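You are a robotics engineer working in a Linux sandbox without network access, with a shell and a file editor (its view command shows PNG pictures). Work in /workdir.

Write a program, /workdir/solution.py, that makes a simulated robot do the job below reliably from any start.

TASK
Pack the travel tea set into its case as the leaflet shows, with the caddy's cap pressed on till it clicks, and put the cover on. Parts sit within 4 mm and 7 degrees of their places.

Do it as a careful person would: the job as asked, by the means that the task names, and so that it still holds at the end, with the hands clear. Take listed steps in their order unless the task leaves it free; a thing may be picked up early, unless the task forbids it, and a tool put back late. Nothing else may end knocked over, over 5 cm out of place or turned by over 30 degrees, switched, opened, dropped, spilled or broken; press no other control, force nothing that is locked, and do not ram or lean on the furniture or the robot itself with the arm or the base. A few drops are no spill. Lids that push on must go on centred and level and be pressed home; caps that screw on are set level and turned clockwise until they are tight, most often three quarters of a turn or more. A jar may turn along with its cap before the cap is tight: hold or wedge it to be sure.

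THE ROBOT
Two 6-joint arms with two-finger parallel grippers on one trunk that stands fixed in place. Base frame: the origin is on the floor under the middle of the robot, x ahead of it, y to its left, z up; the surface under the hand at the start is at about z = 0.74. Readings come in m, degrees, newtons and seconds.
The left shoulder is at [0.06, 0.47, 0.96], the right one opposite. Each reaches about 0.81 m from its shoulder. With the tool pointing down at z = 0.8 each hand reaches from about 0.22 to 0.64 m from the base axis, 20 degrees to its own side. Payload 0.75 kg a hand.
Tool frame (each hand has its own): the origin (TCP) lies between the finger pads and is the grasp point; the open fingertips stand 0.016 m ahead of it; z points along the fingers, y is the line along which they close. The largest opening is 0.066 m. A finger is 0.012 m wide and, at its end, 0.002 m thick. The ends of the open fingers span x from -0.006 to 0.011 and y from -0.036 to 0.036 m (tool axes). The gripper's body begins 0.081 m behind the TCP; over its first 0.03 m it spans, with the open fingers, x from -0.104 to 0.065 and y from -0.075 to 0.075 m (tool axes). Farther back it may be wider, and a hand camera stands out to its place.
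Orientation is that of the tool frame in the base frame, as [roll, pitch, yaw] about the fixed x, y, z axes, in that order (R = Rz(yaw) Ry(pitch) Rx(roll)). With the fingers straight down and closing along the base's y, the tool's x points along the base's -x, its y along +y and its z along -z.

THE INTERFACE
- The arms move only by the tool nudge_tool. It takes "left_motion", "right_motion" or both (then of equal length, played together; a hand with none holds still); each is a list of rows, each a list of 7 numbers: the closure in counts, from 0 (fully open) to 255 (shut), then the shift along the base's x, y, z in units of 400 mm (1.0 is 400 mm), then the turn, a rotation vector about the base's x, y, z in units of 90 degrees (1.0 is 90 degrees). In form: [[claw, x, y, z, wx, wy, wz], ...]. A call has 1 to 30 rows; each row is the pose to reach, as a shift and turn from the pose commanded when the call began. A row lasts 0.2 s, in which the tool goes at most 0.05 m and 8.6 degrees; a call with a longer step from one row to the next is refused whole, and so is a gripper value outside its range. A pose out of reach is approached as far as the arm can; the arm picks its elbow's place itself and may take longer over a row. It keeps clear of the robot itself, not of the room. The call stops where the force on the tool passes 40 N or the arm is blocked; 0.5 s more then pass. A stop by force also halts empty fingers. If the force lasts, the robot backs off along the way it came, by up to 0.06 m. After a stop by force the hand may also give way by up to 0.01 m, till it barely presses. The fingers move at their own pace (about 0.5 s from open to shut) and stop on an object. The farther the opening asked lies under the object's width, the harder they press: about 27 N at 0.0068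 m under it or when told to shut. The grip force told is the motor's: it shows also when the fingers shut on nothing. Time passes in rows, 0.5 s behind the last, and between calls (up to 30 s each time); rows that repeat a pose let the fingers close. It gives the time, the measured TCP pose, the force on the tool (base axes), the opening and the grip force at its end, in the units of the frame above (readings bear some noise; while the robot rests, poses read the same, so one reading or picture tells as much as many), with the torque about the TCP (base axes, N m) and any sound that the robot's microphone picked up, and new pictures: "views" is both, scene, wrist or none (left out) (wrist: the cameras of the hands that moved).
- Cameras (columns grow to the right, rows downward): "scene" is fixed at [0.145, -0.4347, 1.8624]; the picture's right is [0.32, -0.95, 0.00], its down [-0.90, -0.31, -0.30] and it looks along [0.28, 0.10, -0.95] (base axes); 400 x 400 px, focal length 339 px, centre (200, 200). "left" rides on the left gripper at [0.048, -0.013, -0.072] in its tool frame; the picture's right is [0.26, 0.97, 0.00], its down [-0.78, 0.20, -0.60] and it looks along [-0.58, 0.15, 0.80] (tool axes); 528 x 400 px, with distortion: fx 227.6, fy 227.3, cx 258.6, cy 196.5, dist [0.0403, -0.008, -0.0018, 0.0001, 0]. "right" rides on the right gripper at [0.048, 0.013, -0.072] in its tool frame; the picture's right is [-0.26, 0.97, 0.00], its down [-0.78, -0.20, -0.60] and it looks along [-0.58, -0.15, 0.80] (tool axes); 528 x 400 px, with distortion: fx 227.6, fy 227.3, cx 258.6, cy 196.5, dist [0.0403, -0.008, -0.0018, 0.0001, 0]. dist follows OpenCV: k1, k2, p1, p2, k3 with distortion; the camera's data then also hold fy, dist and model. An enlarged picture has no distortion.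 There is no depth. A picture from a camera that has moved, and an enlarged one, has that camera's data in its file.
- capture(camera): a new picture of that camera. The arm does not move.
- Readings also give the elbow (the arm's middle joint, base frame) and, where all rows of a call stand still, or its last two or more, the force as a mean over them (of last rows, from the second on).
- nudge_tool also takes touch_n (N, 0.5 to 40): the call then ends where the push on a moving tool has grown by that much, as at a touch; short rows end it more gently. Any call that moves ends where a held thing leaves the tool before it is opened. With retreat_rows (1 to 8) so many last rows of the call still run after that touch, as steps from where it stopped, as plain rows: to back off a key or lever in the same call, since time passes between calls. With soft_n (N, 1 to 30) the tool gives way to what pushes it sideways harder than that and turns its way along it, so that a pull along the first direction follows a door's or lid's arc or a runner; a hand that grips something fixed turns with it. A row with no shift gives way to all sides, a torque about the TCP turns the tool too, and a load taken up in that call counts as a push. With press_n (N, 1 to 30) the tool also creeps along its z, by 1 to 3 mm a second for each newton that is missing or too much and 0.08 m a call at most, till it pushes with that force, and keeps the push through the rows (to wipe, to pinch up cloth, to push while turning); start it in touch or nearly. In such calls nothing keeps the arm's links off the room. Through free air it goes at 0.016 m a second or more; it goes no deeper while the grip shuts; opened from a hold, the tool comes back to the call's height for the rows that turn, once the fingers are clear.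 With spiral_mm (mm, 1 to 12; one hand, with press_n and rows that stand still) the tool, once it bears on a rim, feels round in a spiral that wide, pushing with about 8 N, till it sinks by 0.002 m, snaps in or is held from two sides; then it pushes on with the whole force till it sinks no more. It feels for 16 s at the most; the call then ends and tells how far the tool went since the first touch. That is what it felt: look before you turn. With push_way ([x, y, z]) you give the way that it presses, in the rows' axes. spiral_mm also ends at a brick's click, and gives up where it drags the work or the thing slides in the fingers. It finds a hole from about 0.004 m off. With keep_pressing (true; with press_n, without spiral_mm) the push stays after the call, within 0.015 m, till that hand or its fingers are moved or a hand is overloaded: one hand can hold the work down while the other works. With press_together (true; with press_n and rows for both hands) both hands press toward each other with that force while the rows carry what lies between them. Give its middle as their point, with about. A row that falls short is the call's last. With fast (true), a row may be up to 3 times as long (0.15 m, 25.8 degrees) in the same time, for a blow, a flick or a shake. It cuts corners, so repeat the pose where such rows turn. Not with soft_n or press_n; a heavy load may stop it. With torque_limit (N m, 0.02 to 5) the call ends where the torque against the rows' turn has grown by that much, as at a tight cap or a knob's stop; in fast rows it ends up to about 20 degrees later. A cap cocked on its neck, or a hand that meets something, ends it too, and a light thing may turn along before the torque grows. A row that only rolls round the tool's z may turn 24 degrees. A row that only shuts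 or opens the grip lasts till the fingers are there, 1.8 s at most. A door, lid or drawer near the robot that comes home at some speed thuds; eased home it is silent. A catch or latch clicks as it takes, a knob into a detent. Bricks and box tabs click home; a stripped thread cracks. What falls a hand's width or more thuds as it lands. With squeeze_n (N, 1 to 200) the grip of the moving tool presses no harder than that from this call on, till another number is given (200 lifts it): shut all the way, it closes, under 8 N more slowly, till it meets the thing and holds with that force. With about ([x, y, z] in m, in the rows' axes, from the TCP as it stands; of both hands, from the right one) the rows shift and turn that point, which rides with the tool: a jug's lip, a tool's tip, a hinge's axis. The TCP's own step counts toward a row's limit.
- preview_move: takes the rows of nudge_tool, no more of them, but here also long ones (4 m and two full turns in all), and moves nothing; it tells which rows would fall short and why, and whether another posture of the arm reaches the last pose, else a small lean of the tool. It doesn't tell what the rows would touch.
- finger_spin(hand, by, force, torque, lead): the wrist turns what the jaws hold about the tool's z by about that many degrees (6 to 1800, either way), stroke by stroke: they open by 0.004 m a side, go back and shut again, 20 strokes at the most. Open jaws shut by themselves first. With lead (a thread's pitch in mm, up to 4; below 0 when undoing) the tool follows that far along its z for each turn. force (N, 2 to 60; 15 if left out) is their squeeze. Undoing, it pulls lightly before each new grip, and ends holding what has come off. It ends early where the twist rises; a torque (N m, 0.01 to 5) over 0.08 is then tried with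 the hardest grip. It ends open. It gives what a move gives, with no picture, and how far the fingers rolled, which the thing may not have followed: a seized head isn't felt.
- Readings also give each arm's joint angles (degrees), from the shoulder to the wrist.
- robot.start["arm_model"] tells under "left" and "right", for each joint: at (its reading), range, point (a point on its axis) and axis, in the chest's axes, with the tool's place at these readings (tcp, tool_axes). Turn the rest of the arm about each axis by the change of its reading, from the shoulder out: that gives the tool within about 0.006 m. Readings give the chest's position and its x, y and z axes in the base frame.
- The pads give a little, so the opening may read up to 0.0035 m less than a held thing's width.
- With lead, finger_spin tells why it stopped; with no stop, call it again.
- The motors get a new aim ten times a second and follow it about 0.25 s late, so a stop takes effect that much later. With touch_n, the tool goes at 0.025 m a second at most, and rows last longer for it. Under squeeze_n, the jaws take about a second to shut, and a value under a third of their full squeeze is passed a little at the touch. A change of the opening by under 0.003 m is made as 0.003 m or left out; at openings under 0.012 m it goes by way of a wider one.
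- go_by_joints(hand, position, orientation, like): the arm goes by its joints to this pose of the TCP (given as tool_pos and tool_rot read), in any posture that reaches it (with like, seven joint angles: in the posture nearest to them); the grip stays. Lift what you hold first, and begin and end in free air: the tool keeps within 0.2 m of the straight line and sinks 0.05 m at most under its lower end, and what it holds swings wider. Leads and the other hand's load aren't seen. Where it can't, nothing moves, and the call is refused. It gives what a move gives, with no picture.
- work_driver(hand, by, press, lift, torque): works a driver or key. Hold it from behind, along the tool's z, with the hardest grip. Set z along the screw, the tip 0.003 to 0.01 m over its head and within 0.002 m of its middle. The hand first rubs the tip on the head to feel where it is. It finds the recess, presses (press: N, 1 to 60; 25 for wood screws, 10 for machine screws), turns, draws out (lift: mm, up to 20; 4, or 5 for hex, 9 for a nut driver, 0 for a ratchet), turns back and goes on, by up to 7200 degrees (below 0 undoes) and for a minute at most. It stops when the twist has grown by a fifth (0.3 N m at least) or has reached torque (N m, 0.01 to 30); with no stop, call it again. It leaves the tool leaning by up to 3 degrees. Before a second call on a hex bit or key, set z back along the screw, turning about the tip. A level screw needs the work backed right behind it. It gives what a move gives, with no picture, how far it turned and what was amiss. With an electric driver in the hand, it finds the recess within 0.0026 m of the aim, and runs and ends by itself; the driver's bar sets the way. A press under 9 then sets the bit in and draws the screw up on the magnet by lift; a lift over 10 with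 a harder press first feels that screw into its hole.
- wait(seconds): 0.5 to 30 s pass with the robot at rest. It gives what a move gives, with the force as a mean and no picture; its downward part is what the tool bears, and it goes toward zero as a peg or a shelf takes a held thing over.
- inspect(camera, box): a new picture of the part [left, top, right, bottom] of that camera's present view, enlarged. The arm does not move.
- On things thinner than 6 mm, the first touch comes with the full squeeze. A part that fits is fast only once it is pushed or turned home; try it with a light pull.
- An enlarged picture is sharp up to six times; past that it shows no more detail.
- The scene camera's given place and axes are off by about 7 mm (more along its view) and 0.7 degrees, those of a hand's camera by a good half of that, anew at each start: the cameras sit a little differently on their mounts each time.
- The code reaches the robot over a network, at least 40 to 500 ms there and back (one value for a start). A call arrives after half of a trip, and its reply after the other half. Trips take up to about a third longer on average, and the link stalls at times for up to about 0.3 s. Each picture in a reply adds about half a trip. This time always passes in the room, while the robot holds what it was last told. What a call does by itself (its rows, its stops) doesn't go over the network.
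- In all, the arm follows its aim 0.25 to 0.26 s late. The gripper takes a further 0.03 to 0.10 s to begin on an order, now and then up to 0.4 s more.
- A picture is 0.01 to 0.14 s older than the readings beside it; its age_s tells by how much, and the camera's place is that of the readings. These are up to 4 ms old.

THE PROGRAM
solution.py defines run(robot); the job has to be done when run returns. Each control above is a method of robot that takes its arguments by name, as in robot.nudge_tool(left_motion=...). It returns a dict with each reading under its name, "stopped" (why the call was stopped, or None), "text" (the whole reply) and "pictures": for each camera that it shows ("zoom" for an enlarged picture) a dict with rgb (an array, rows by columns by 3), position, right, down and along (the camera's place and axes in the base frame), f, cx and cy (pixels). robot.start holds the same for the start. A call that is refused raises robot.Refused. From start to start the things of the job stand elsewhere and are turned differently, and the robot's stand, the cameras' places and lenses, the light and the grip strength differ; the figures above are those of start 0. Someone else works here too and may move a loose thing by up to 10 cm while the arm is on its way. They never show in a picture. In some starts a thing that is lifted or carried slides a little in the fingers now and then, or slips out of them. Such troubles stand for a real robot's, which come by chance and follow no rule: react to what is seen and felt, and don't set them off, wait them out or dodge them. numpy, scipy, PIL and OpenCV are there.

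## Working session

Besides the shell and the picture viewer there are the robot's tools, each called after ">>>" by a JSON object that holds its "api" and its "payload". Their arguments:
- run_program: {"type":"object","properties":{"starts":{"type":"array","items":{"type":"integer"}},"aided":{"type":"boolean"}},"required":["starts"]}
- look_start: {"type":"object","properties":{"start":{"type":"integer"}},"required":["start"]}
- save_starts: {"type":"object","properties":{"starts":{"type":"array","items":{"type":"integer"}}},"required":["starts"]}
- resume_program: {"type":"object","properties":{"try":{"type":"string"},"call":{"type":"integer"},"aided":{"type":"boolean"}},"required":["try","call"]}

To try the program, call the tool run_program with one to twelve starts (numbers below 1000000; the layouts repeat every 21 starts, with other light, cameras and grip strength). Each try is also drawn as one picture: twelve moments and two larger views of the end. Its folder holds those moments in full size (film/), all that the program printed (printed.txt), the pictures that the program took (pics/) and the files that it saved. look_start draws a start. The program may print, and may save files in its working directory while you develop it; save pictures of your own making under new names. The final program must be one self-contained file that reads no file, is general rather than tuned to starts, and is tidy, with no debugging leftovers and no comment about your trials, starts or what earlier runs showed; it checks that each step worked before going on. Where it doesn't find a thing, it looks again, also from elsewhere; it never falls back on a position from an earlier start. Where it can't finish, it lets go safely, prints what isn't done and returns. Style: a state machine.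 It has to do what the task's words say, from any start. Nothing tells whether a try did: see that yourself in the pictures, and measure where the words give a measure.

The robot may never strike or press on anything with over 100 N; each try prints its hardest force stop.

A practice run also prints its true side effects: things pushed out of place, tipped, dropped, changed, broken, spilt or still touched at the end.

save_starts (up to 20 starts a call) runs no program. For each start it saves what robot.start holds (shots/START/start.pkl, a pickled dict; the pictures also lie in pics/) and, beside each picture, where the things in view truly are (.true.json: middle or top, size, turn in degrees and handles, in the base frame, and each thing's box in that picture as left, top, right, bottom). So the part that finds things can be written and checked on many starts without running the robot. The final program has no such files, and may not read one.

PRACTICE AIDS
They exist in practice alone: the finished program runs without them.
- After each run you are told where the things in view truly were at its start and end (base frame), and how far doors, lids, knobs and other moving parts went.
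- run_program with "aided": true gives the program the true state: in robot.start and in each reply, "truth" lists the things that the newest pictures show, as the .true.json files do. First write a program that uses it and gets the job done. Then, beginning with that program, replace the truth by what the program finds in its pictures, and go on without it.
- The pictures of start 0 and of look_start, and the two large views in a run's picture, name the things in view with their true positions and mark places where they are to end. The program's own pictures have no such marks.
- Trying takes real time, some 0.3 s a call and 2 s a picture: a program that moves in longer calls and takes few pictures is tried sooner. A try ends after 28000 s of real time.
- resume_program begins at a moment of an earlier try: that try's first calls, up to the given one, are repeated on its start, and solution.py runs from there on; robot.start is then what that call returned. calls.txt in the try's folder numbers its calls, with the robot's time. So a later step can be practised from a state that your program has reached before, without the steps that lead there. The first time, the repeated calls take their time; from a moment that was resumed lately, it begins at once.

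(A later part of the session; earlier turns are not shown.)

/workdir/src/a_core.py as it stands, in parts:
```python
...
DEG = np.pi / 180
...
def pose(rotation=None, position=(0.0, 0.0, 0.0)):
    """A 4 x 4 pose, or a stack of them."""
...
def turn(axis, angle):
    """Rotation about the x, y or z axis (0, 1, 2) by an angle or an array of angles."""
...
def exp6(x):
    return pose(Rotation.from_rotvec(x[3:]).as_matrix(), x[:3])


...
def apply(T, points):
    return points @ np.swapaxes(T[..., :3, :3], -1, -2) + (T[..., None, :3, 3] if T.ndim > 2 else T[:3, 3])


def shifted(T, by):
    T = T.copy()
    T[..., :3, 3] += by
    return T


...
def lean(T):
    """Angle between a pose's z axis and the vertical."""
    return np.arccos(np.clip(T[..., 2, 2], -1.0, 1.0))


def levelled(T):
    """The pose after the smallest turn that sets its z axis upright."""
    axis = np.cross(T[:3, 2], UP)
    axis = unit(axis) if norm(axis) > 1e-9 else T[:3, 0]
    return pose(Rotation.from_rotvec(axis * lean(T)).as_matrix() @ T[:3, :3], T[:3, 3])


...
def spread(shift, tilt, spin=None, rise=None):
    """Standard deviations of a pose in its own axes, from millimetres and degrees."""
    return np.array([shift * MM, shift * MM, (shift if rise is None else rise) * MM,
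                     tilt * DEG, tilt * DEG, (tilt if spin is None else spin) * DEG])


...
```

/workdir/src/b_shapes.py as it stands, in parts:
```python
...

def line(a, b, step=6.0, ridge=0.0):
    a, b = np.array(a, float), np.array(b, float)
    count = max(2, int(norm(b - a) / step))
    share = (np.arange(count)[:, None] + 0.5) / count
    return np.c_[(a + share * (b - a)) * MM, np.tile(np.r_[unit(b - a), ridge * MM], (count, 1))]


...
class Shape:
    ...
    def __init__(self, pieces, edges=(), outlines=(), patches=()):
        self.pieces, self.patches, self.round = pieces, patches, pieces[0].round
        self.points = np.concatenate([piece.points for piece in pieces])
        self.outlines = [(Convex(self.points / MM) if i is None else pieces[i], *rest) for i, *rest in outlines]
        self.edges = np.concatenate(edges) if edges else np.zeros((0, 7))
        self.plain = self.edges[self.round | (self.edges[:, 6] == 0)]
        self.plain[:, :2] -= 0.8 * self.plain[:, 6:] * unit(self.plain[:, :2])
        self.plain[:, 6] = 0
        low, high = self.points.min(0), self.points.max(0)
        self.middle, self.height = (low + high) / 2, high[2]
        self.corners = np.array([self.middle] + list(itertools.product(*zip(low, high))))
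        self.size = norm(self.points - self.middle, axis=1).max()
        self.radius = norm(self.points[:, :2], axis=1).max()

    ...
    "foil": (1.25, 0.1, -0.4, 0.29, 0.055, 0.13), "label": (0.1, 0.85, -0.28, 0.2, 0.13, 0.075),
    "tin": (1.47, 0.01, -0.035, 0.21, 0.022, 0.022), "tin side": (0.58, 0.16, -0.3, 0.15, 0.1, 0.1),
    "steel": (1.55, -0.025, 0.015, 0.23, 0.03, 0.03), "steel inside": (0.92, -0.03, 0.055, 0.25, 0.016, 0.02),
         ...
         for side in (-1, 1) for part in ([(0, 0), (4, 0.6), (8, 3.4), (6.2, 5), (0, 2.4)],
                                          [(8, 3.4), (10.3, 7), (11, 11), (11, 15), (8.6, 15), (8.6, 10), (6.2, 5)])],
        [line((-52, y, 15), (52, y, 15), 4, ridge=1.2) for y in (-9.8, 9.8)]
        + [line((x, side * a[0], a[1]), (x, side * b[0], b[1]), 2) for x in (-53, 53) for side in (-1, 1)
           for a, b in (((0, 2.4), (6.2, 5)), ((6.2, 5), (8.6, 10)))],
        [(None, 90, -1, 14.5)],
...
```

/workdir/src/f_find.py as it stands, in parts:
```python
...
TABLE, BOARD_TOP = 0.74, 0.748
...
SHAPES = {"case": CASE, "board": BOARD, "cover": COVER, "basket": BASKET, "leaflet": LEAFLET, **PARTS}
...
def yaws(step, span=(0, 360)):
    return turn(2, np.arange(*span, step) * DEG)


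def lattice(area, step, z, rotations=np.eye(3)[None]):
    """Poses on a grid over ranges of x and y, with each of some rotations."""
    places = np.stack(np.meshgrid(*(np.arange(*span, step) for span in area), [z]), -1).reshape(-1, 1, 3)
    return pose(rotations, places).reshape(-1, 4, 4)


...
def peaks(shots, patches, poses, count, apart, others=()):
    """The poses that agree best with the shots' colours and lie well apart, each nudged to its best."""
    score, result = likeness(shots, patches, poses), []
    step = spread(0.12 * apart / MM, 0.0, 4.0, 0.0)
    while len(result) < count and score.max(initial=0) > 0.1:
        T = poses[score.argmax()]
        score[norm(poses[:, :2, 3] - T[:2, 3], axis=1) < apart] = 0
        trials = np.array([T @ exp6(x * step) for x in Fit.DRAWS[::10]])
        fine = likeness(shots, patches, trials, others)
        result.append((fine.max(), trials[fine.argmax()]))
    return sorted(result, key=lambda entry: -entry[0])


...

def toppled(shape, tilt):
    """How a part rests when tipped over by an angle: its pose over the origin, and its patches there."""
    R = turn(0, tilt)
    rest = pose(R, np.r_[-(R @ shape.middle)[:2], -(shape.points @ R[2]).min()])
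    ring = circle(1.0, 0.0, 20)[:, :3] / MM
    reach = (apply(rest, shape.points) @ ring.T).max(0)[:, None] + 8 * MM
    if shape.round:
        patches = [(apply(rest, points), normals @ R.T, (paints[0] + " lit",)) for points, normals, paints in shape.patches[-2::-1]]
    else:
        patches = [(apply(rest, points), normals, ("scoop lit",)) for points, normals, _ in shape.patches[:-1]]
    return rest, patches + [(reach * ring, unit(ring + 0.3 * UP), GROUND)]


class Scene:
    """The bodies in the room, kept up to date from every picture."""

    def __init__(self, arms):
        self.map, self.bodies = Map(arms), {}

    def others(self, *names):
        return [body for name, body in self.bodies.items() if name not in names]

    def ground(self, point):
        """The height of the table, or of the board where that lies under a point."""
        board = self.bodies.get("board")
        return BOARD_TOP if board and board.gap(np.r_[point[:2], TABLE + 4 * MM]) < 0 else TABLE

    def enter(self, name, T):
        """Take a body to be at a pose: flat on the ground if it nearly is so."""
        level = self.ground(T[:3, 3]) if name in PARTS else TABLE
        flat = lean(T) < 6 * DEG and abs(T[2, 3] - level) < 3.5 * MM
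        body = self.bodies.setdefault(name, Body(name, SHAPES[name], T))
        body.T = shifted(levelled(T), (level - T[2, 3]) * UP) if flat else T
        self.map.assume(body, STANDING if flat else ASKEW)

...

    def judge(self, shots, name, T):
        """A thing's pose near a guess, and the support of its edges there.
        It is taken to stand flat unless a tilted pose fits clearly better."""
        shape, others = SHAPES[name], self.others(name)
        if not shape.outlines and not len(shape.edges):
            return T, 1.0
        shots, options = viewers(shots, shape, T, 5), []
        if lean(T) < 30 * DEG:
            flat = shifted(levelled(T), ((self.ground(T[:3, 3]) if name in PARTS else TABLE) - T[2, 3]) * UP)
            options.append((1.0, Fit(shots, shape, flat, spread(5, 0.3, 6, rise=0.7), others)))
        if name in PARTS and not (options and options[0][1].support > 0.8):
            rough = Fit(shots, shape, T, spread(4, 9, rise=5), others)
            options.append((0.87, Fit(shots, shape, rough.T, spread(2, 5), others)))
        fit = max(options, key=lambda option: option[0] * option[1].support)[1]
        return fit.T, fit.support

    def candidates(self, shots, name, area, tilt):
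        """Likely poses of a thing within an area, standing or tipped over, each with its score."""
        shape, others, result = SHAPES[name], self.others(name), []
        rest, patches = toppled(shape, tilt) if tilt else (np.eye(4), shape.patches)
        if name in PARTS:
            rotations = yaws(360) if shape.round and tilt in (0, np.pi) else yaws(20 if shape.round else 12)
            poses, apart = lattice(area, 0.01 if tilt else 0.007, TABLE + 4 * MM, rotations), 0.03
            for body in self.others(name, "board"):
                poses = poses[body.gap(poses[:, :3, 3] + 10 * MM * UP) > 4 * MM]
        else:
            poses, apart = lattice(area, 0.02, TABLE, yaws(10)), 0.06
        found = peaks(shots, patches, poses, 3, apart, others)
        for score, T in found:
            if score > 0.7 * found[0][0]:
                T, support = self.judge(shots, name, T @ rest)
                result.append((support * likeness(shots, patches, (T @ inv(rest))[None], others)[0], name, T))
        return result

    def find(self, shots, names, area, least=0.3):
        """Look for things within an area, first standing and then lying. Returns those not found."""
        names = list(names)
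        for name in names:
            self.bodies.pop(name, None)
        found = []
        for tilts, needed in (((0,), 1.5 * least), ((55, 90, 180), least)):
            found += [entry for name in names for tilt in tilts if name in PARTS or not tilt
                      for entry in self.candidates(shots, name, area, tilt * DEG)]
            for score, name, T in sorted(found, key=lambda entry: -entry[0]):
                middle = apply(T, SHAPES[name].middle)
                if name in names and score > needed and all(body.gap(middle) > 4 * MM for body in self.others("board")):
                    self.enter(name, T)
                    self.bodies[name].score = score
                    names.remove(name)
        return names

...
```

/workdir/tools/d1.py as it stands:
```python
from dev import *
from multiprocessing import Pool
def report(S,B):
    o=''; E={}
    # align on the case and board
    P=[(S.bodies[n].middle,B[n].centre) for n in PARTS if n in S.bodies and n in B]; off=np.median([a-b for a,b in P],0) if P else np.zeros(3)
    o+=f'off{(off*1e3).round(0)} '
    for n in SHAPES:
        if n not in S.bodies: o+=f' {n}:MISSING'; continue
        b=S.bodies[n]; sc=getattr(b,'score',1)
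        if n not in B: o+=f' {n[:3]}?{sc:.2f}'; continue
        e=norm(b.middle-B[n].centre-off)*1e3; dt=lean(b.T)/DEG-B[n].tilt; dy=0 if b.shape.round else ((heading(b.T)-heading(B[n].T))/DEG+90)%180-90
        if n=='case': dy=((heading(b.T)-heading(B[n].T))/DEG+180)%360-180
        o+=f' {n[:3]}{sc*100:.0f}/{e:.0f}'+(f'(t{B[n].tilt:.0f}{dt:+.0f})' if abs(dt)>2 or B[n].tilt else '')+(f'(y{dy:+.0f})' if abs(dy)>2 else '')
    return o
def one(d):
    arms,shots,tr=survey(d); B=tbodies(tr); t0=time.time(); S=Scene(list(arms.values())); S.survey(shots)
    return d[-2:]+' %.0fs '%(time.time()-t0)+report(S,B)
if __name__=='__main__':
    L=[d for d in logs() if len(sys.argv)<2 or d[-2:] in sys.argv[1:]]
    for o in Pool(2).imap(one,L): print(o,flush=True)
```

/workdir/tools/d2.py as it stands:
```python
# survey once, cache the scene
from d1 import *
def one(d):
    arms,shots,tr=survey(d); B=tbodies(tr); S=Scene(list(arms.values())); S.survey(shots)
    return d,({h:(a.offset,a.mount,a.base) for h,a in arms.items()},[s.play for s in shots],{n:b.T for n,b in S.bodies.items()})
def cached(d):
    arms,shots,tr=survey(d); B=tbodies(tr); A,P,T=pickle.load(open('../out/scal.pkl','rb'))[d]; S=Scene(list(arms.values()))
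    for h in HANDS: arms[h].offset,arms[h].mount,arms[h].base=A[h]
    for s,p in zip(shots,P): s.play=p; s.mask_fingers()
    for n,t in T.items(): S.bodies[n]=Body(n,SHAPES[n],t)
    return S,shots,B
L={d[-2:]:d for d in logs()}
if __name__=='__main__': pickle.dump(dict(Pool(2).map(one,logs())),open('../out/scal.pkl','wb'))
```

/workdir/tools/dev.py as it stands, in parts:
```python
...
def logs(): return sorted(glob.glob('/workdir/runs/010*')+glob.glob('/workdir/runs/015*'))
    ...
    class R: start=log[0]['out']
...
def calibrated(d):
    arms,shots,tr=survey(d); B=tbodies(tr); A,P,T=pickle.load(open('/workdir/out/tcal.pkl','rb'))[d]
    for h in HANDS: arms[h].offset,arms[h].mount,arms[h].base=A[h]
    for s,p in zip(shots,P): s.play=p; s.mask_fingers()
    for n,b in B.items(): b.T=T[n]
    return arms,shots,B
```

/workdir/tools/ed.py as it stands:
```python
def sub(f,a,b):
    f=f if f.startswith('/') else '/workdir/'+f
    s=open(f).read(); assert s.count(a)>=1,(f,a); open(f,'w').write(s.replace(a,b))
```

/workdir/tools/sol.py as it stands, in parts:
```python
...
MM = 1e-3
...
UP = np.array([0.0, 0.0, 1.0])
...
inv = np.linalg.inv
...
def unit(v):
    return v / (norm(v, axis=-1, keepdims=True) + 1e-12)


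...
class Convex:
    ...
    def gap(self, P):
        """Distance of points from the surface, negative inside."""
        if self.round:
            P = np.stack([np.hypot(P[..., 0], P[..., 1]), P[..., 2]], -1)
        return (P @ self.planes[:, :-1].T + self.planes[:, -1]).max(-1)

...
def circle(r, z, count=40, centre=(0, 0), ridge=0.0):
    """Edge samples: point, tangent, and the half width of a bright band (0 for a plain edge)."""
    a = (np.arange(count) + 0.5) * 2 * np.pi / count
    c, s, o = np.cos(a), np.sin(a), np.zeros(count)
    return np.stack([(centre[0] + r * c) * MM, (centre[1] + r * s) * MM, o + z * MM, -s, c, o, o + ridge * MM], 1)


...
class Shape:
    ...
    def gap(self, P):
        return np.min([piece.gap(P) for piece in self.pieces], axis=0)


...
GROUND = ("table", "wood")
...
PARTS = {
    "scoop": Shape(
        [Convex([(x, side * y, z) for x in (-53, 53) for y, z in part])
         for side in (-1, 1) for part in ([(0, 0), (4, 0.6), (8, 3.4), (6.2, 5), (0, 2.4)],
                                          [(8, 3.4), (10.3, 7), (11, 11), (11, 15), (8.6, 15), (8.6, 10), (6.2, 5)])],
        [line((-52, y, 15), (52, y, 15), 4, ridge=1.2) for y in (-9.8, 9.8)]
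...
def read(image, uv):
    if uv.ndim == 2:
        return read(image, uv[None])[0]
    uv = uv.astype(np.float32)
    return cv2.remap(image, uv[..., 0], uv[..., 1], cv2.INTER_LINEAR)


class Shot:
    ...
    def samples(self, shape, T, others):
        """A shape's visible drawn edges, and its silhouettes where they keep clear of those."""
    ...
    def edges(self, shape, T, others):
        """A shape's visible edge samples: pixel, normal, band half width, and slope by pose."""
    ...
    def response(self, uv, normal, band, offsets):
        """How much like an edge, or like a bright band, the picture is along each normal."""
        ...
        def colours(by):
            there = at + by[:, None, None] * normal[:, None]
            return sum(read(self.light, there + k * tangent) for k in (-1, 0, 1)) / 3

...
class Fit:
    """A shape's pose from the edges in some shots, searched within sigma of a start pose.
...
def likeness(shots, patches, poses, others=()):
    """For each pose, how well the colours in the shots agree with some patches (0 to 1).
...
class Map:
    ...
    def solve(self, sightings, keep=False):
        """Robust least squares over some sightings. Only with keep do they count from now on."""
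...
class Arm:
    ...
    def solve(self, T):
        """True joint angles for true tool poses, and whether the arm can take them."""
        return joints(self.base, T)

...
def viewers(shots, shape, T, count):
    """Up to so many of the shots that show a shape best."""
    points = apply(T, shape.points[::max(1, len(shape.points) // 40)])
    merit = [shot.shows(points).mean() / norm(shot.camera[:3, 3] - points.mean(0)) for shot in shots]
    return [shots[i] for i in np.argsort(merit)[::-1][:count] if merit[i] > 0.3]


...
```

View /workdir/out/m1.png

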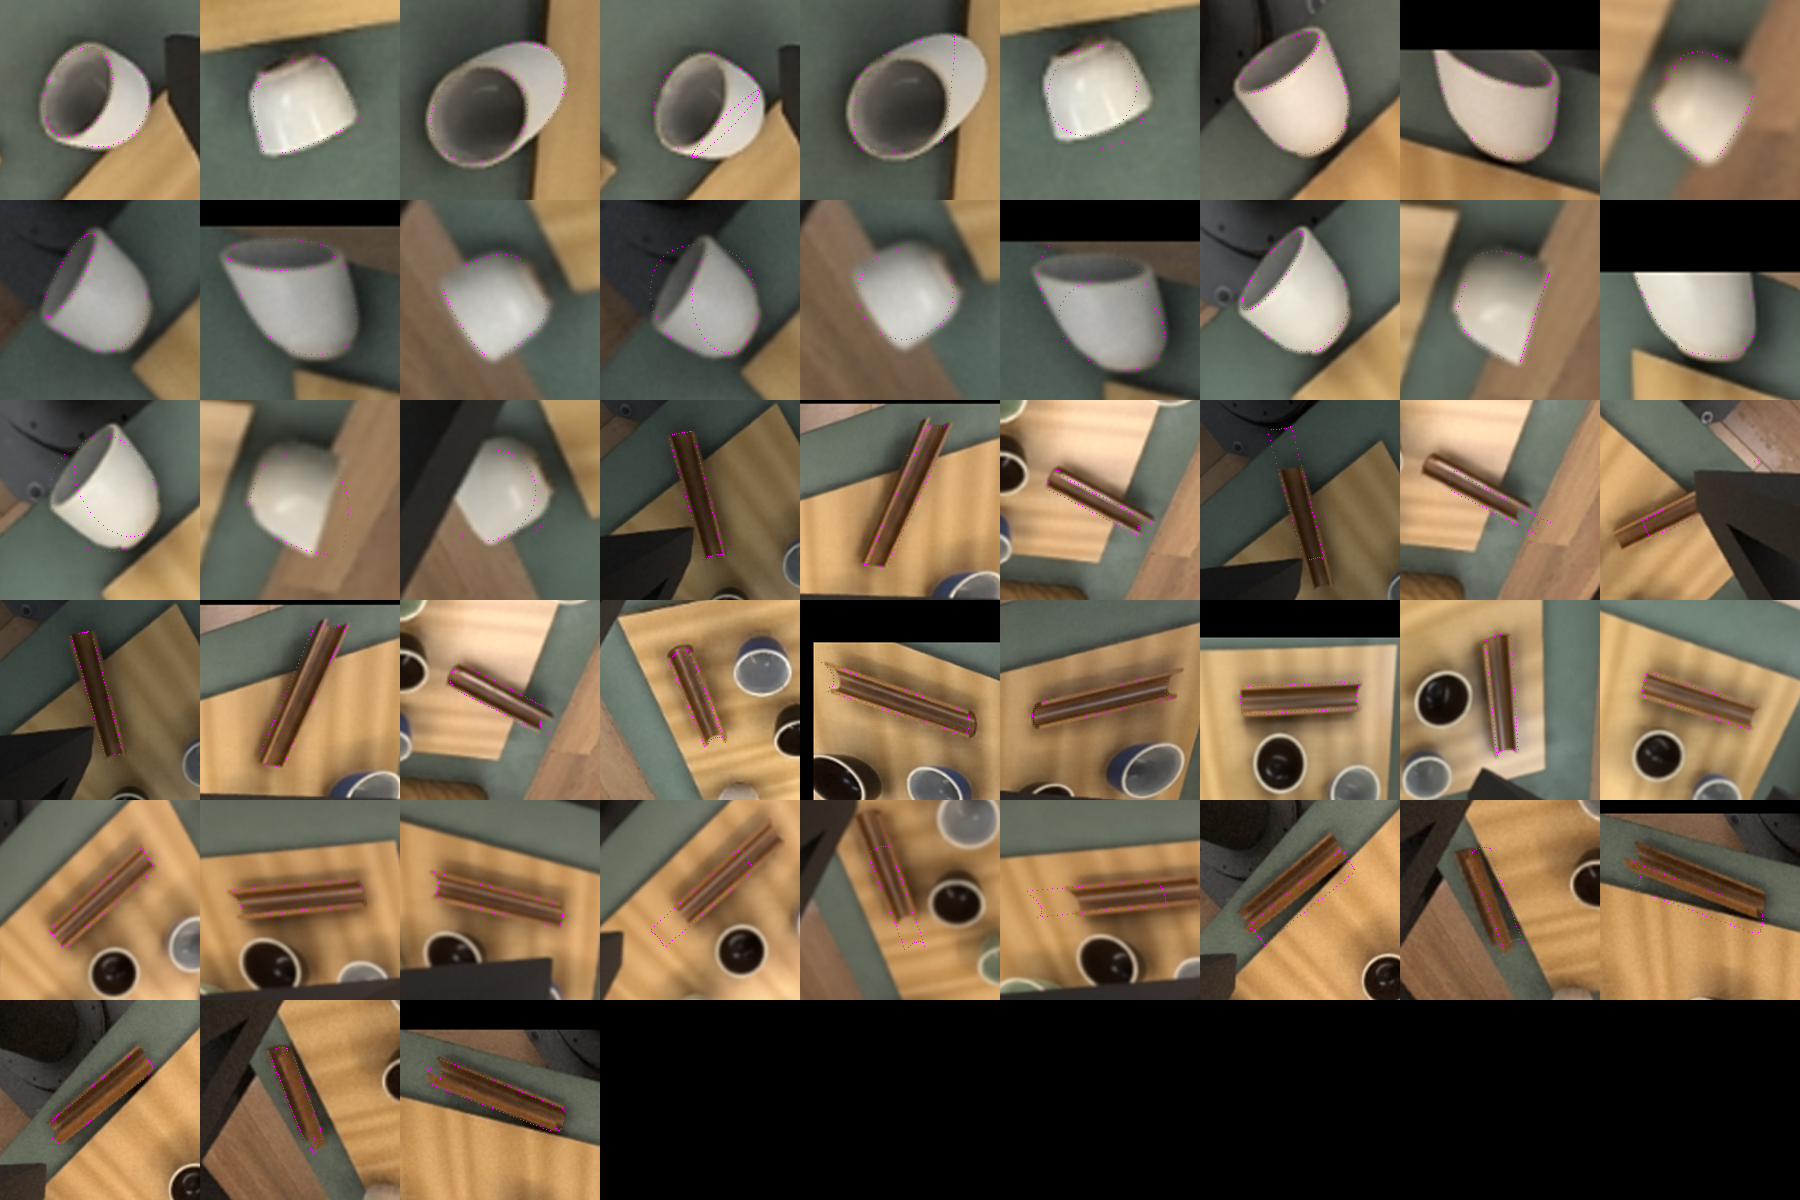

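```bash
cd /workdir/tools; export OMP_NUM_THREADS=1 OPENBLAS_NUM_THREADS=1; python - <<'E'
from ed import sub
f='src/b_shapes.py'
sub(f,'[line((-52, y, 15), (52, y, 15), 4, ridge=1.2) for y in (-9.8, 9.8)]','[line((-52, y, 15), (52, y, 15), 4) for y in (-8.6, 8.6)]')
sub(f,'self.edges[self.round | (self.edges[:, 6] == 0)]','self.edges.copy()')
sub(f,'def line(a, b, step=6.0, ridge=0.0):','def line(a, b, step=6.0):')
sub(f,'np.r_[unit(b - a), ridge * MM]','np.r_[unit(b - a), 0.0]')
E
cat > v7.py <<'E'
from dev import *
from multiprocessing import Pool
def one(d):
    arms,shots,B=calibrated(d); b=B['scoop']; out=[]
    if b.tilt: return []
    for s in viewers(shots,b.shape,b.T,4):
        rows=s.samples(b.shape,b.T,[]); uv,nr,bd,J=s.edges(b.shape,b.T,[]); off=np.arange(-2.5,2.6,.125); R=s.response(uv,nr,bd,off); i=R.argmax(1); ok=(i>0)&(i<len(off)-1)&(R.max(1)>.1)
        out+=[np.r_[r[:6],j[:3]*MM,o,k] for r,j,o,k in zip(rows,J,off[i],ok)]
    return out
D=np.array(sum(Pool(2).map(one,logs()),[])); P=D[:,:3]/MM; J=D[:,6:9]*np.c_[np.sign(P[:,:2]),np.ones(len(P))]; o=D[:,9]; ok=D[:,10]>0; long=abs(D[:,3])>.9
for name,k,c in [('rim',long&(P[:,2]>14.9),[1,2])]+[(f'side z{z}',long&(abs(P[:,2]-z)<.1),[1]) for z in (0.6,3.4,7,11)]+[('end',~long&(P[:,2]<14.9),[0,2])]:
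    if (k&ok).sum()<10: continue
    fr=ok[k].mean(); k=k&ok; A=J[k][:,c]; x=np.zeros(len(c))
    for _ in range(20): w=1/(1+((o[k]-A@x)/.6)**2); x=np.linalg.solve(A.T@(A*w[:,None]),A.T@(w*o[k]))
    print(name,k.sum(),'found %.2f'%fr,x,'mad %.2f'%np.median(abs(o[k]-A@x)))
E
python v7.py; python d3.py all "26:white cup:55" "35:white cup:55" 21:scoop:0,55 28:scoop:0,55 24:cap:0
```

```text
rim 2557 found 0.93 [-0.39 -0.48] mad 0.23
side z3.4 12 found 0.14 [-7.54] mad 0.11
side z7 36 found 0.47 [-1.66] mad 0.14
end 908 found 0.96 [ 0.9  -0.45] mad 0.49
26 white cup [0.28 0.1  0.76] 64
   55 score 0.31 sup 0.37 n329 [ 715. -182.  767.] lean 59 [0.82 0.79 0.95 0.82]
   55 score 0.29 sup 0.35 n368 [ 714. -130.  768.] lean 66 [0.81 0.76 0.93 0.78]
   55 score 0.28 sup 0.33 n270 [709.  32. 767.] lean 63 [0.82 0.83 0.9  0.8 ]
35 white cup [0.27 0.05 0.76] 65
   55 score 0.23 sup 0.29 n302 [663.  18. 766.] lean 56 [0.83 0.79 0.92 0.68]
   55 score 0.25 sup 0.30 n277 [ 660. -136.  767.] lean 64 [0.78 0.79 0.9  0.8 ]
   55 score 0.30 sup 0.38 n285 [ 660. -165.  766.] lean 63 [0.8  0.77 0.93 0.8 ]
21 scoop [0.32 0.01 0.76] 0
   0 score 0.54 sup 0.74 n373 [326.  13. 755.] lean 0 [0.7  0.7  0.78]
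   0 score 0.29 sup 0.49 n415 [357.  -1. 755.] lean 0 [0.58 0.49 0.69]
   55 score 0.59 sup 0.79 n348 [329.  19. 750.] lean 43 [0.75 0.76 0.72]
   55 score 0.43 sup 0.53 n433 [358.   5. 751.] lean 45 [0.77 0.87 0.64]
28 scoop [0.34 0.32 0.76] 0
   0 score 0.60 sup 0.81 n323 [341. 321. 755.] lean 0 [0.85 0.82 0.61]
   0 score 0.32 sup 0.61 n285 [341. 357. 755.] lean 0 [0.58 0.59 0.43]
   0 score 0.28 sup 0.54 n343 [341. 278. 755.] lean 0 [0.61 0.3  0.69]
   55 score 0.29 sup 0.36 n224 [511. 299. 746.] lean 65 [0.65 0.91 0.6 ]
   55 score 0.16 sup 0.19 n264 [416. 272. 751.] lean 52 [0.77 0.73 0.81]
   55 score 0.30 sup 0.39 n380 [379. 184. 756.] lean 34 [0.71 0.71 0.94]
24 cap [0.55 0.12 0.76] 0
   0 score 0.24 sup 0.47 n149 [ 762. -390.  747.] lean 0 [0.78 0.79 0.08 0.83]
   0 score 0.23 sup 0.52 n191 [ 740. -185.  754.] lean 26 [0.8  0.76 0.08 0.76]
   0 score 0.48 sup 0.91 n360 [551. 122. 755.] lean 0 [0.33 0.34 0.91 0.71]
```

```bash
cd /workdir/tools; export OMP_NUM_THREADS=1 OPENBLAS_NUM_THREADS=1; python - <<'E'
from ed import sub
f='src/b_shapes.py'
sub(f,'[line((-52, y, 15), (52, y, 15), 4) for y in (-8.6, 8.6)]','[line((-52, y, 14.8), (52, y, 14.8), 4) for y in (-8.3, 8.3)]')
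sub(f,'(8.6, 15), (8.6, 10), (6.2, 5)])]','(8.3, 15), (8.3, 10), (6.2, 5)])]')
sub(f,'((6.2, 5), (8.6, 10)))]','((6.2, 5), (8.3, 10)))]')
sub(f,'"tin": (1.47, 0.01, -0.035, 0.21, 0.022, 0.022)','"tin": (1.45, 0.0, -0.025, 0.24, 0.03, 0.032)')
f='src/f_find.py'
sub(f,'''poses[:, :3, 3] + 10 * MM * UP) > 4 * MM]''','''poses[:, :3, 3] + 10 * MM * UP) > (20 if body.name == "leaflet" else 6) * MM]''')
sub(f,'''        found = peaks(shots, patches, poses, 3, apart, others)
        for score, T in found:
            if score > 0.7 * found[0][0]:
                T, support = self.judge(shots, name, T @ rest)
                result.append((support * likeness(shots, patches, (T @ inv(rest))[None], others)[0], name, T))
        return result
''','''        for score, T in peaks(shots, patches, poses, 8 if tilt else 4, apart, others):
            if score > max([0.25] + [entry[0] for entry in result]):
                T, support = self.judge(shots, name, T @ rest)
                if support > 0.55:
                    result.append((support * likeness(shots, patches, (T @ inv(rest))[None], others)[0], name, T))
        return result
''')
sub(f,'(((0,), 1.5 * least), ((55, 90, 180), least))','(((0,), 0.42), ((55,), 0.5), ((90, 180), 0.3))')
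sub(f,', area, least=0.3):',', area):')
E
python d1.py
```

```text
21 30s off[ 3. -2.  0.]  cas100/5 boa100/1 cov77/9 bas82/32 lea?0.81 sco56/2 gre68/1 blu53/2 whi76/2 bla59/1 pot63/3 pit49/2 cad71/3 cap84/1 inf60/1 lid72/2
22 36s off[-1.  4.  0.]  cas100/2 boa100/1 cov76/3 bas89/33 lea86/1 sco65/1 gre67/1 blu71/1 whi70/6(t64-2) bla72/1 pot81/2 pit76/1 cad67/1 cap84/0 inf55/1 lid72/1
23 31s off[ 6. -4. -0.]  cas100/3 boa100/1 cov79/6 bas86/32 lea?0.84 sco68/1 gre58/3 blu67/1 whi76/1 bla69/0 pot78/2 pit62/2 cad73/3 cap80/1 inf48/2 lid70/2
24 35s off[ 1.  2. -0.]  cas100/2 boa100/1 cov70/1 bas87/32 lea74/8 sco76/1 gre65/1 blu64/1 whi72/2(t21-1) bla63/1 pot67/1 pit59/1 cad43/1 cap50/0 inf52/1 lid51/1
25 44s off[0. 2. 0.]  cas100/2 boa100/1 cov74/3 bas87/32 lea81/7(y-2) sco78/1 gre67/1 blu70/1 whi69/2 bla65/1 pot52/1 pit53/1 cad41/1 cap84/1 inf47/1 lid75/1
26 38s off[ 0.  5. -0.]  cas100/3 boa100/1 cov75/4 bas90/32 lea86/7 sco74/1 gre74/2 blu71/1 whi58/3(t64-1) bla63/0 pot77/2 pit82/1 cad57/1 cap85/0 inf49/1 lid77/1
27 32s off[-2. -0.  0.]  cas100/3 boa100/1 cov70/4 bas81/32 lea87/7 sco72/2 gre67/1 blu69/1 whi70/1 bla60/1 pot80/2 pit74/1 cad79/2 cap85/1 inf44/1 lid76/1
28 44s off[2. 1. 0.]  cas100/3 boa100/1 cov67/2 bas78/32 lea88/6 sco60/1 gre66/1 blu47/2 whi75/1 bla64/1 pot68/1 pit73/1 cad63/1 cap81/1 inf42/1 lid59/2
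29 31s off[-1.  0.  0.]  cas100/2 boa100/1 cov71/2 bas87/33 lea85/7 sco84/1 gre71/1 blu66/1 whi69/1 bla76/1 pot75/1 pit84/2 cad60/1 cap71/1 inf55/1 lid77/1
30 30s off[ 0.  0. -0.]  cas100/3 boa100/1 cov75/3 bas89/33 lea87/4 sco62/2 gre69/1 blu70/1 whi71/1 bla64/1 pot67/1 pit78/1 cad56/1 cap78/0 inf51/1 lid70/1
31 31s off[-1.  3.  0.]  cas100/2 boa100/1 cov82/3 bas85/41(y+2) lea?0.84 sco70/1 gre65/2 blu64/1 whi77/2 bla61/1 pot67/1 pit75/1(t14-1) cad59/1 cap75/1 inf45/2 lid68/0
32 36s off[-0.  2. -0.]  cas100/2 boa100/1 cov68/2 bas86/32 lea88/3 sco63/1 gre66/1 blu66/1 whi67/1(t18-1) bla59/0 pot75/2 pit77/2(t15-0) cad64/1 cap86/0 inf50/1 lid72/1
33 40s off[ 5. -0.  0.]  cas100/3 boa100/1 cov74/3 bas79/32(y+2) lea86/4 sco72/1 gre66/1 blu74/1 whi61/3(t65-2) bla64/1 pot71/2 pit69/1 cad65/1 cap83/1 inf51/2 lid70/2
35 37s off[ 1. -6.  0.]  cas100/4 boa100/2 cov69/9 bas89/32 lea81/1(y-4) sco75/2 gre72/1 blu65/2 whi58/5(t65-1) bla61/1 pot75/2(t19-1) pit81/2 cad62/2 cap83/1 inf57/1 lid78/2
37 36s off[ 4. -2.  0.]  cas100/2 boa100/1 cov71/1 bas88/32 lea84/2 sco70/146(t42+56)(y-81) gre70/1 blu60/1 whi76/1 bla64/1 pot73/1 pit79/1 cad65/1 cap72/1 inf53/1 lid75/1
40 30s off[ 2. -5.  0.]  cas100/4 boa100/1 cov48/7 bas84/32 lea80/4 sco62/4(t18-10) gre70/1 blu67/1 whi67/2 bla71/1 pot78/2 pit72/2 cad72/2 cap74/1 inf54/1 lid77/2
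```

```bash
cd /workdir/tools; export OMP_NUM_THREADS=1 OPENBLAS_NUM_THREADS=1; python d3.py all 37:scoop:0,55 ; python - <<'E'
from ed import sub
sub('src/f_find.py','''normals, ("scoop lit",)) for points, normals, _ in shape.patches[:-1]]''','''normals, paints) for points, normals, paints in shape.patches[:-1]]''')
E
python d3.py all 37:scoop:55; python d3.py all 40:scoop:0,55
```

```text
37 scoop [0.28 0.07 0.75] 42
   0 score 0.35 sup 0.71 n385 [293.  68. 744.] lean 27 [0.46 0.46 0.58]
   0 score 0.20 sup 0.64 n330 [293.  95. 742.] lean 16 [0.46 0.15 0.47]
   55 score 0.43 sup 0.67 n456 [292.  70. 748.] lean 47 [0.59 0.56 0.81]
   55 score 0.45 sup 0.71 n157 [356. 200. 741.] lean 100 [0.65 0.62 0.91]
   55 score 0.23 sup 0.59 n453 [294. 107. 746.] lean 27 [0.49 0.17 0.63]
37 scoop [0.28 0.07 0.75] 42
   55 score 0.34 sup 0.60 n453 [294.  69. 752.] lean 51 [0.38 0.53 0.88]
   55 score 0.22 sup 0.59 n447 [294. 113. 746.] lean 27 [0.5  0.16 0.63]
   55 score 0.17 sup 0.60 n397 [294.  45. 744.] lean 64 [0.17 0.18 0.73]
40 scoop [0.29 0.19 0.75] 18
   0 score 0.28 sup 0.62 n271 [302. 187. 753.] lean 18 [0.38 0.38 0.63]
   55 score 0.33 sup 0.67 n372 [303. 195. 753.] lean 58 [0.66 0.17 0.87]
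   55 score 0.28 sup 0.54 n330 [297. 160. 754.] lean 74 [0.22 0.58 0.83]
```

View /workdir/out/m1.png

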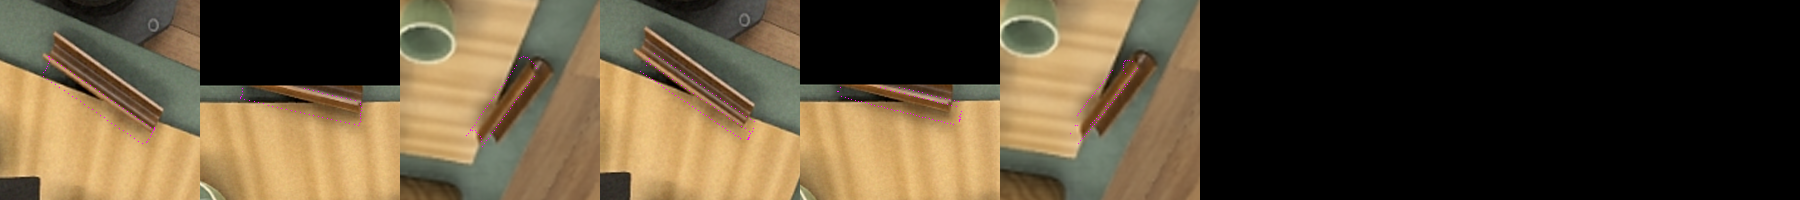

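```bash
cd /workdir/tools; export OMP_NUM_THREADS=1 OPENBLAS_NUM_THREADS=1; python - <<'E'
from ed import sub
f='src/f_find.py'
s=open('../'+f).read(); a=s.index('    def judge('); b=s.index('    def find(self, shots, names')
s=s[:a]+'''    def judge(self, shots, name, T):
        """A thing's pose near a guess, with a score from its edges and colours.
        It is taken to stand flat unless a tilted pose fits clearly better."""
        shape, others = SHAPES[name], self.others(name)
        shots, tipped = viewers(shots, shape, T, 5), lean(T) > 35 * DEG
        patches = toppled(shape, T[:3, :3])[1] if tipped else shape.patches

        def rated(start, sigma, trust):
            fit = Fit(shots, shape, start, sigma, others)
            merit = trust * fit.support * (fit.support > 0.5) * likeness(shots, patches, fit.T[None], others)[0]
            return merit, fit.support, fit.T

        if not shape.outlines and not len(shape.edges):
            return likeness(shots, patches, T[None], others)[0], T
        flat = shifted(levelled(T), (self.ground(name, T) - T[2, 3]) * UP)
        options = [] if tipped else [rated(flat, spread(5, 0.3, 6, rise=0.7), 1.0)]
        if name in PARTS and (tipped or options[0][1] < 0.8):
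            middle = pose(None, shape.middle)
            for draws in Fit.DRAWS.reshape(-1, 4, 6).swapaxes(0, 1):
                trials = T @ middle @ exp6(draws * spread(4, 12, 4)) @ inv(middle)
                options.append(rated(trials[likeness(shots, patches, trials).argmax()], spread(2.5, 6), 0.87))
            options.append(rated(max(options, key=lambda option: option[0])[2], spread(1.5, 4), 0.87))
        return max(options, key=lambda option: option[0])[::2]

    def candidates(self, shots, name, area, tilt):
        """Likely poses of a thing within an area, standing or tipped over, each with its score."""
        shape, result = SHAPES[name], []
        rest, patches = toppled(shape, turn(0, tilt)) if tilt else (np.eye(4), shape.patches)
        if name in PARTS:
            rotations = yaws(360) if shape.round and tilt in (0, np.pi) else yaws(20 if shape.round else 12)
            poses, apart = lattice(area, 0.01 if tilt else 0.007, TABLE + 4 * MM, rotations), 0.03
            for body in self.others(name, "board"):
                poses = poses[body.gap(poses[:, :3, 3] + 10 * MM * UP) > (20 if body.name == "leaflet" else 6) * MM]
        else:
            poses, apart = lattice(area, 0.02, TABLE, yaws(10)), 0.06
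        for score, T in peaks(shots, patches, poses @ rest, 8 if tilt else 4, apart, self.others(name)):
            if score > max([0.25] + [entry[0] for entry in result]):
                result.append((*self.judge(shots, name, T), name))
        return result

'''+s[b:]
a=s.index('def toppled('); b=s.index('class Scene')
s=s[:a]+'''def toppled(shape, R):
    """How a part rests when tipped over by a rotation: its pose over the origin, and its patches."""
    rest = pose(R, np.r_[-(R @ shape.middle)[:2], -(shape.points @ R[2]).min()])
    ring = circle(1.0, 0.0, 20)[:, :3] / MM
    reach = (apply(rest, shape.points) @ ring.T).max(0)[:, None] + 8 * MM
    patches = [(points, normals, (paints[0] + " lit",)) for points, normals, paints in shape.patches[-2::-1]]
    if not shape.round:
        patches = [(points, normals @ R, paints) for points, normals, paints in shape.patches[:-1]]
    return rest, patches + [(apply(inv(rest), reach * ring), unit(ring + 0.3 * UP) @ R, GROUND)]


'''+s[b:]
open('../'+f,'w').write(s)
sub(f,'for score, name, T in sorted(found','for score, T, name in sorted(found')
sub(f,'''    def ground(self, point):
        """The height of the table, or of the board where that lies under a point."""
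        board = self.bodies.get("board")
        return BOARD_TOP if board and board.gap(np.r_[point[:2], TABLE + 4 * MM]) < 0 else TABLE
''','''    def ground(self, name, T):
        """The height that a thing stands at: the table's, or for a part on the board the board's."""
        board = self.bodies.get("board") if name in PARTS else None
        return BOARD_TOP if board and board.gap(np.r_[T[:2, 3], TABLE + 4 * MM]) < 0 else TABLE
''')
sub(f,'level = self.ground(T[:3, 3]) if name in PARTS else TABLE','level = self.ground(name, T)')
sub(f,'''        trials = np.array([T @ exp6(x * step) for x in Fit.DRAWS[::10]])
''','''        trials = pose(None, T[:3, 3]) @ exp6(Fit.DRAWS[::8] * step) @ pose(T[:3, :3])
''')
sub(f,'((55,), 0.5)','((55,), 0.42)')
sub('src/a_core.py','pose(Rotation.from_rotvec(x[3:]).as_matrix(), x[:3])','pose(Rotation.from_rotvec(x[..., 3:]).as_matrix(), x[..., :3])')
E
python d1.py
```

```text
21 30s off[ 4. -4.  0.]  cas100/5 boa100/1 cov77/9 bas78/32 lea?0.80 sco63/2 gre69/1 blu67/2 whi76/2 bla67/1 pot72/3 pit51/3 cad70/3 cap83/1 inf57/1 lid72/2
22 40s off[-3.  1.  0.]  cas100/2 boa100/1 cov52/13 bas88/32 lea83/4(y-3) sco68/1 gre66/1 blu67/1 whi60/5(t64-2) bla66/1 pot80/2 pit75/1 cad65/1 cap85/1 inf54/1 lid76/1
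23 29s off[ 6. -4. -0.]  cas100/3 boa100/0 cov77/6 bas81/32 lea?0.79 sco68/1 gre58/3 blu67/1 whi75/1 bla68/0 pot79/2 pit60/2 cad73/3 cap80/1 inf48/2 lid70/2
24 68s off[ 0.  2. -0.]  cas100/2 boa100/1 cov67/1 bas86/32 lea71/2 sco76/1 gre63/1 blu62/1 whi63/2(t21-1) bla64/1 pot67/1 pit57/1 cad40/1 cap48/0 inf55/1 lid50/1
25 36s off[1. 1. 0.]  cas100/2 boa100/1 cov77/3 bas87/32 lea86/8 sco79/1 gre66/1 blu66/1 whi71/2 bla64/1 pot74/1 pit76/1 cad56/1 cap88/0 inf60/1 lid79/1
26 46s off[ 0.  4. -0.]  cas100/3 boa100/1 cov71/4 bas88/33 lea80/7 sco75/1 gre73/2 blu67/1 whi51/3(t64-1) bla64/0 pot79/2 pit82/1 cad55/1 cap87/0 inf45/1 lid80/1
27 34s off[-2. -0.  0.]  cas100/3 boa100/1 cov69/4 bas83/32 lea84/7 sco72/2 gre66/1 blu66/2 whi70/1 bla61/0 pot79/2 pit72/2 cad77/2 cap87/1 inf44/1 lid78/2
28 36s off[1. 1. 0.]  cas100/3 boa100/1 cov68/2 bas75/33(y+3) lea86/4 sco60/1 gre63/1 blu47/2 whi73/1 bla63/1 pot68/1 pit75/1 cad63/1 cap85/1 inf42/1 lid61/2
29 35s off[-2.  0.  0.]  cas100/2 boa100/1 cov70/2 bas87/32 lea79/9 sco87/1 gre71/1 blu64/1 whi69/1 bla63/1 pot73/1 pit83/2 cad59/1 cap68/1 inf56/1 lid77/1
30 35s off[-0.  0. -0.]  cas100/3 boa100/1 cov74/3 bas89/32 lea85/4 sco62/2 gre69/1 blu62/1 whi70/1 bla63/1 pot66/1 pit77/1 cad55/1 cap79/0 inf51/1 lid73/1
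31 35s off[-1.  2.  0.]  cas100/2 boa100/1 cov80/3 bas85/39 lea?0.80 sco71/1 gre64/1 blu62/1 whi68/2 bla62/1 pot65/1 pit68/1(t14-1) cad57/1 cap76/1 inf43/2 lid68/0
32 38s off[ 0.  1. -0.]  cas100/2 boa100/1 cov67/2 bas87/33 lea86/3(y-2) sco62/1 gre65/1 blu61/1 whi58/1(t18-1) bla58/0 pot75/2 pit66/2(t15-0) cad64/1 cap86/0 inf49/1 lid74/1
33 43s off[ 5. -1.  0.]  cas100/3 boa100/1 cov71/3 bas78/32 lea78/7(y-3) sco72/1 gre66/0 blu70/1 whi52/3(t65-2) bla55/1 pot69/2 pit68/2 cad64/1 cap88/1 inf50/2 lid70/2
35 28s off[ 0. -6.  0.]  cas100/4 boa100/2 cov68/9 bas89/32 lea78/5(y-4) sco75/2 gre72/1 blu66/2 whi48/4(t65-1) bla62/1 pot67/2(t19-1) pit80/2 cad61/2 cap84/1 inf55/1 lid80/2
37 41s off[ 4. -2. -0.]  cas100/2 boa100/1 cov70/1 bas86/32 lea85/6 sco43/6(t42+122)(y+8) gre69/1 blu62/1 whi76/2 bla65/1 pot74/1 pit79/1 cad65/1 cap70/1 inf53/1 lid74/1
40 22s off[ 2. -4. -0.]  cas100/3 boa100/1 cov68/5 bas84/33 lea78/8 sco55/5(t18-18) gre68/1 blu69/1 whi66/2 bla70/1 pot51/2 pit47/1 cad75/2 cap78/0 inf49/1 lid77/1
```

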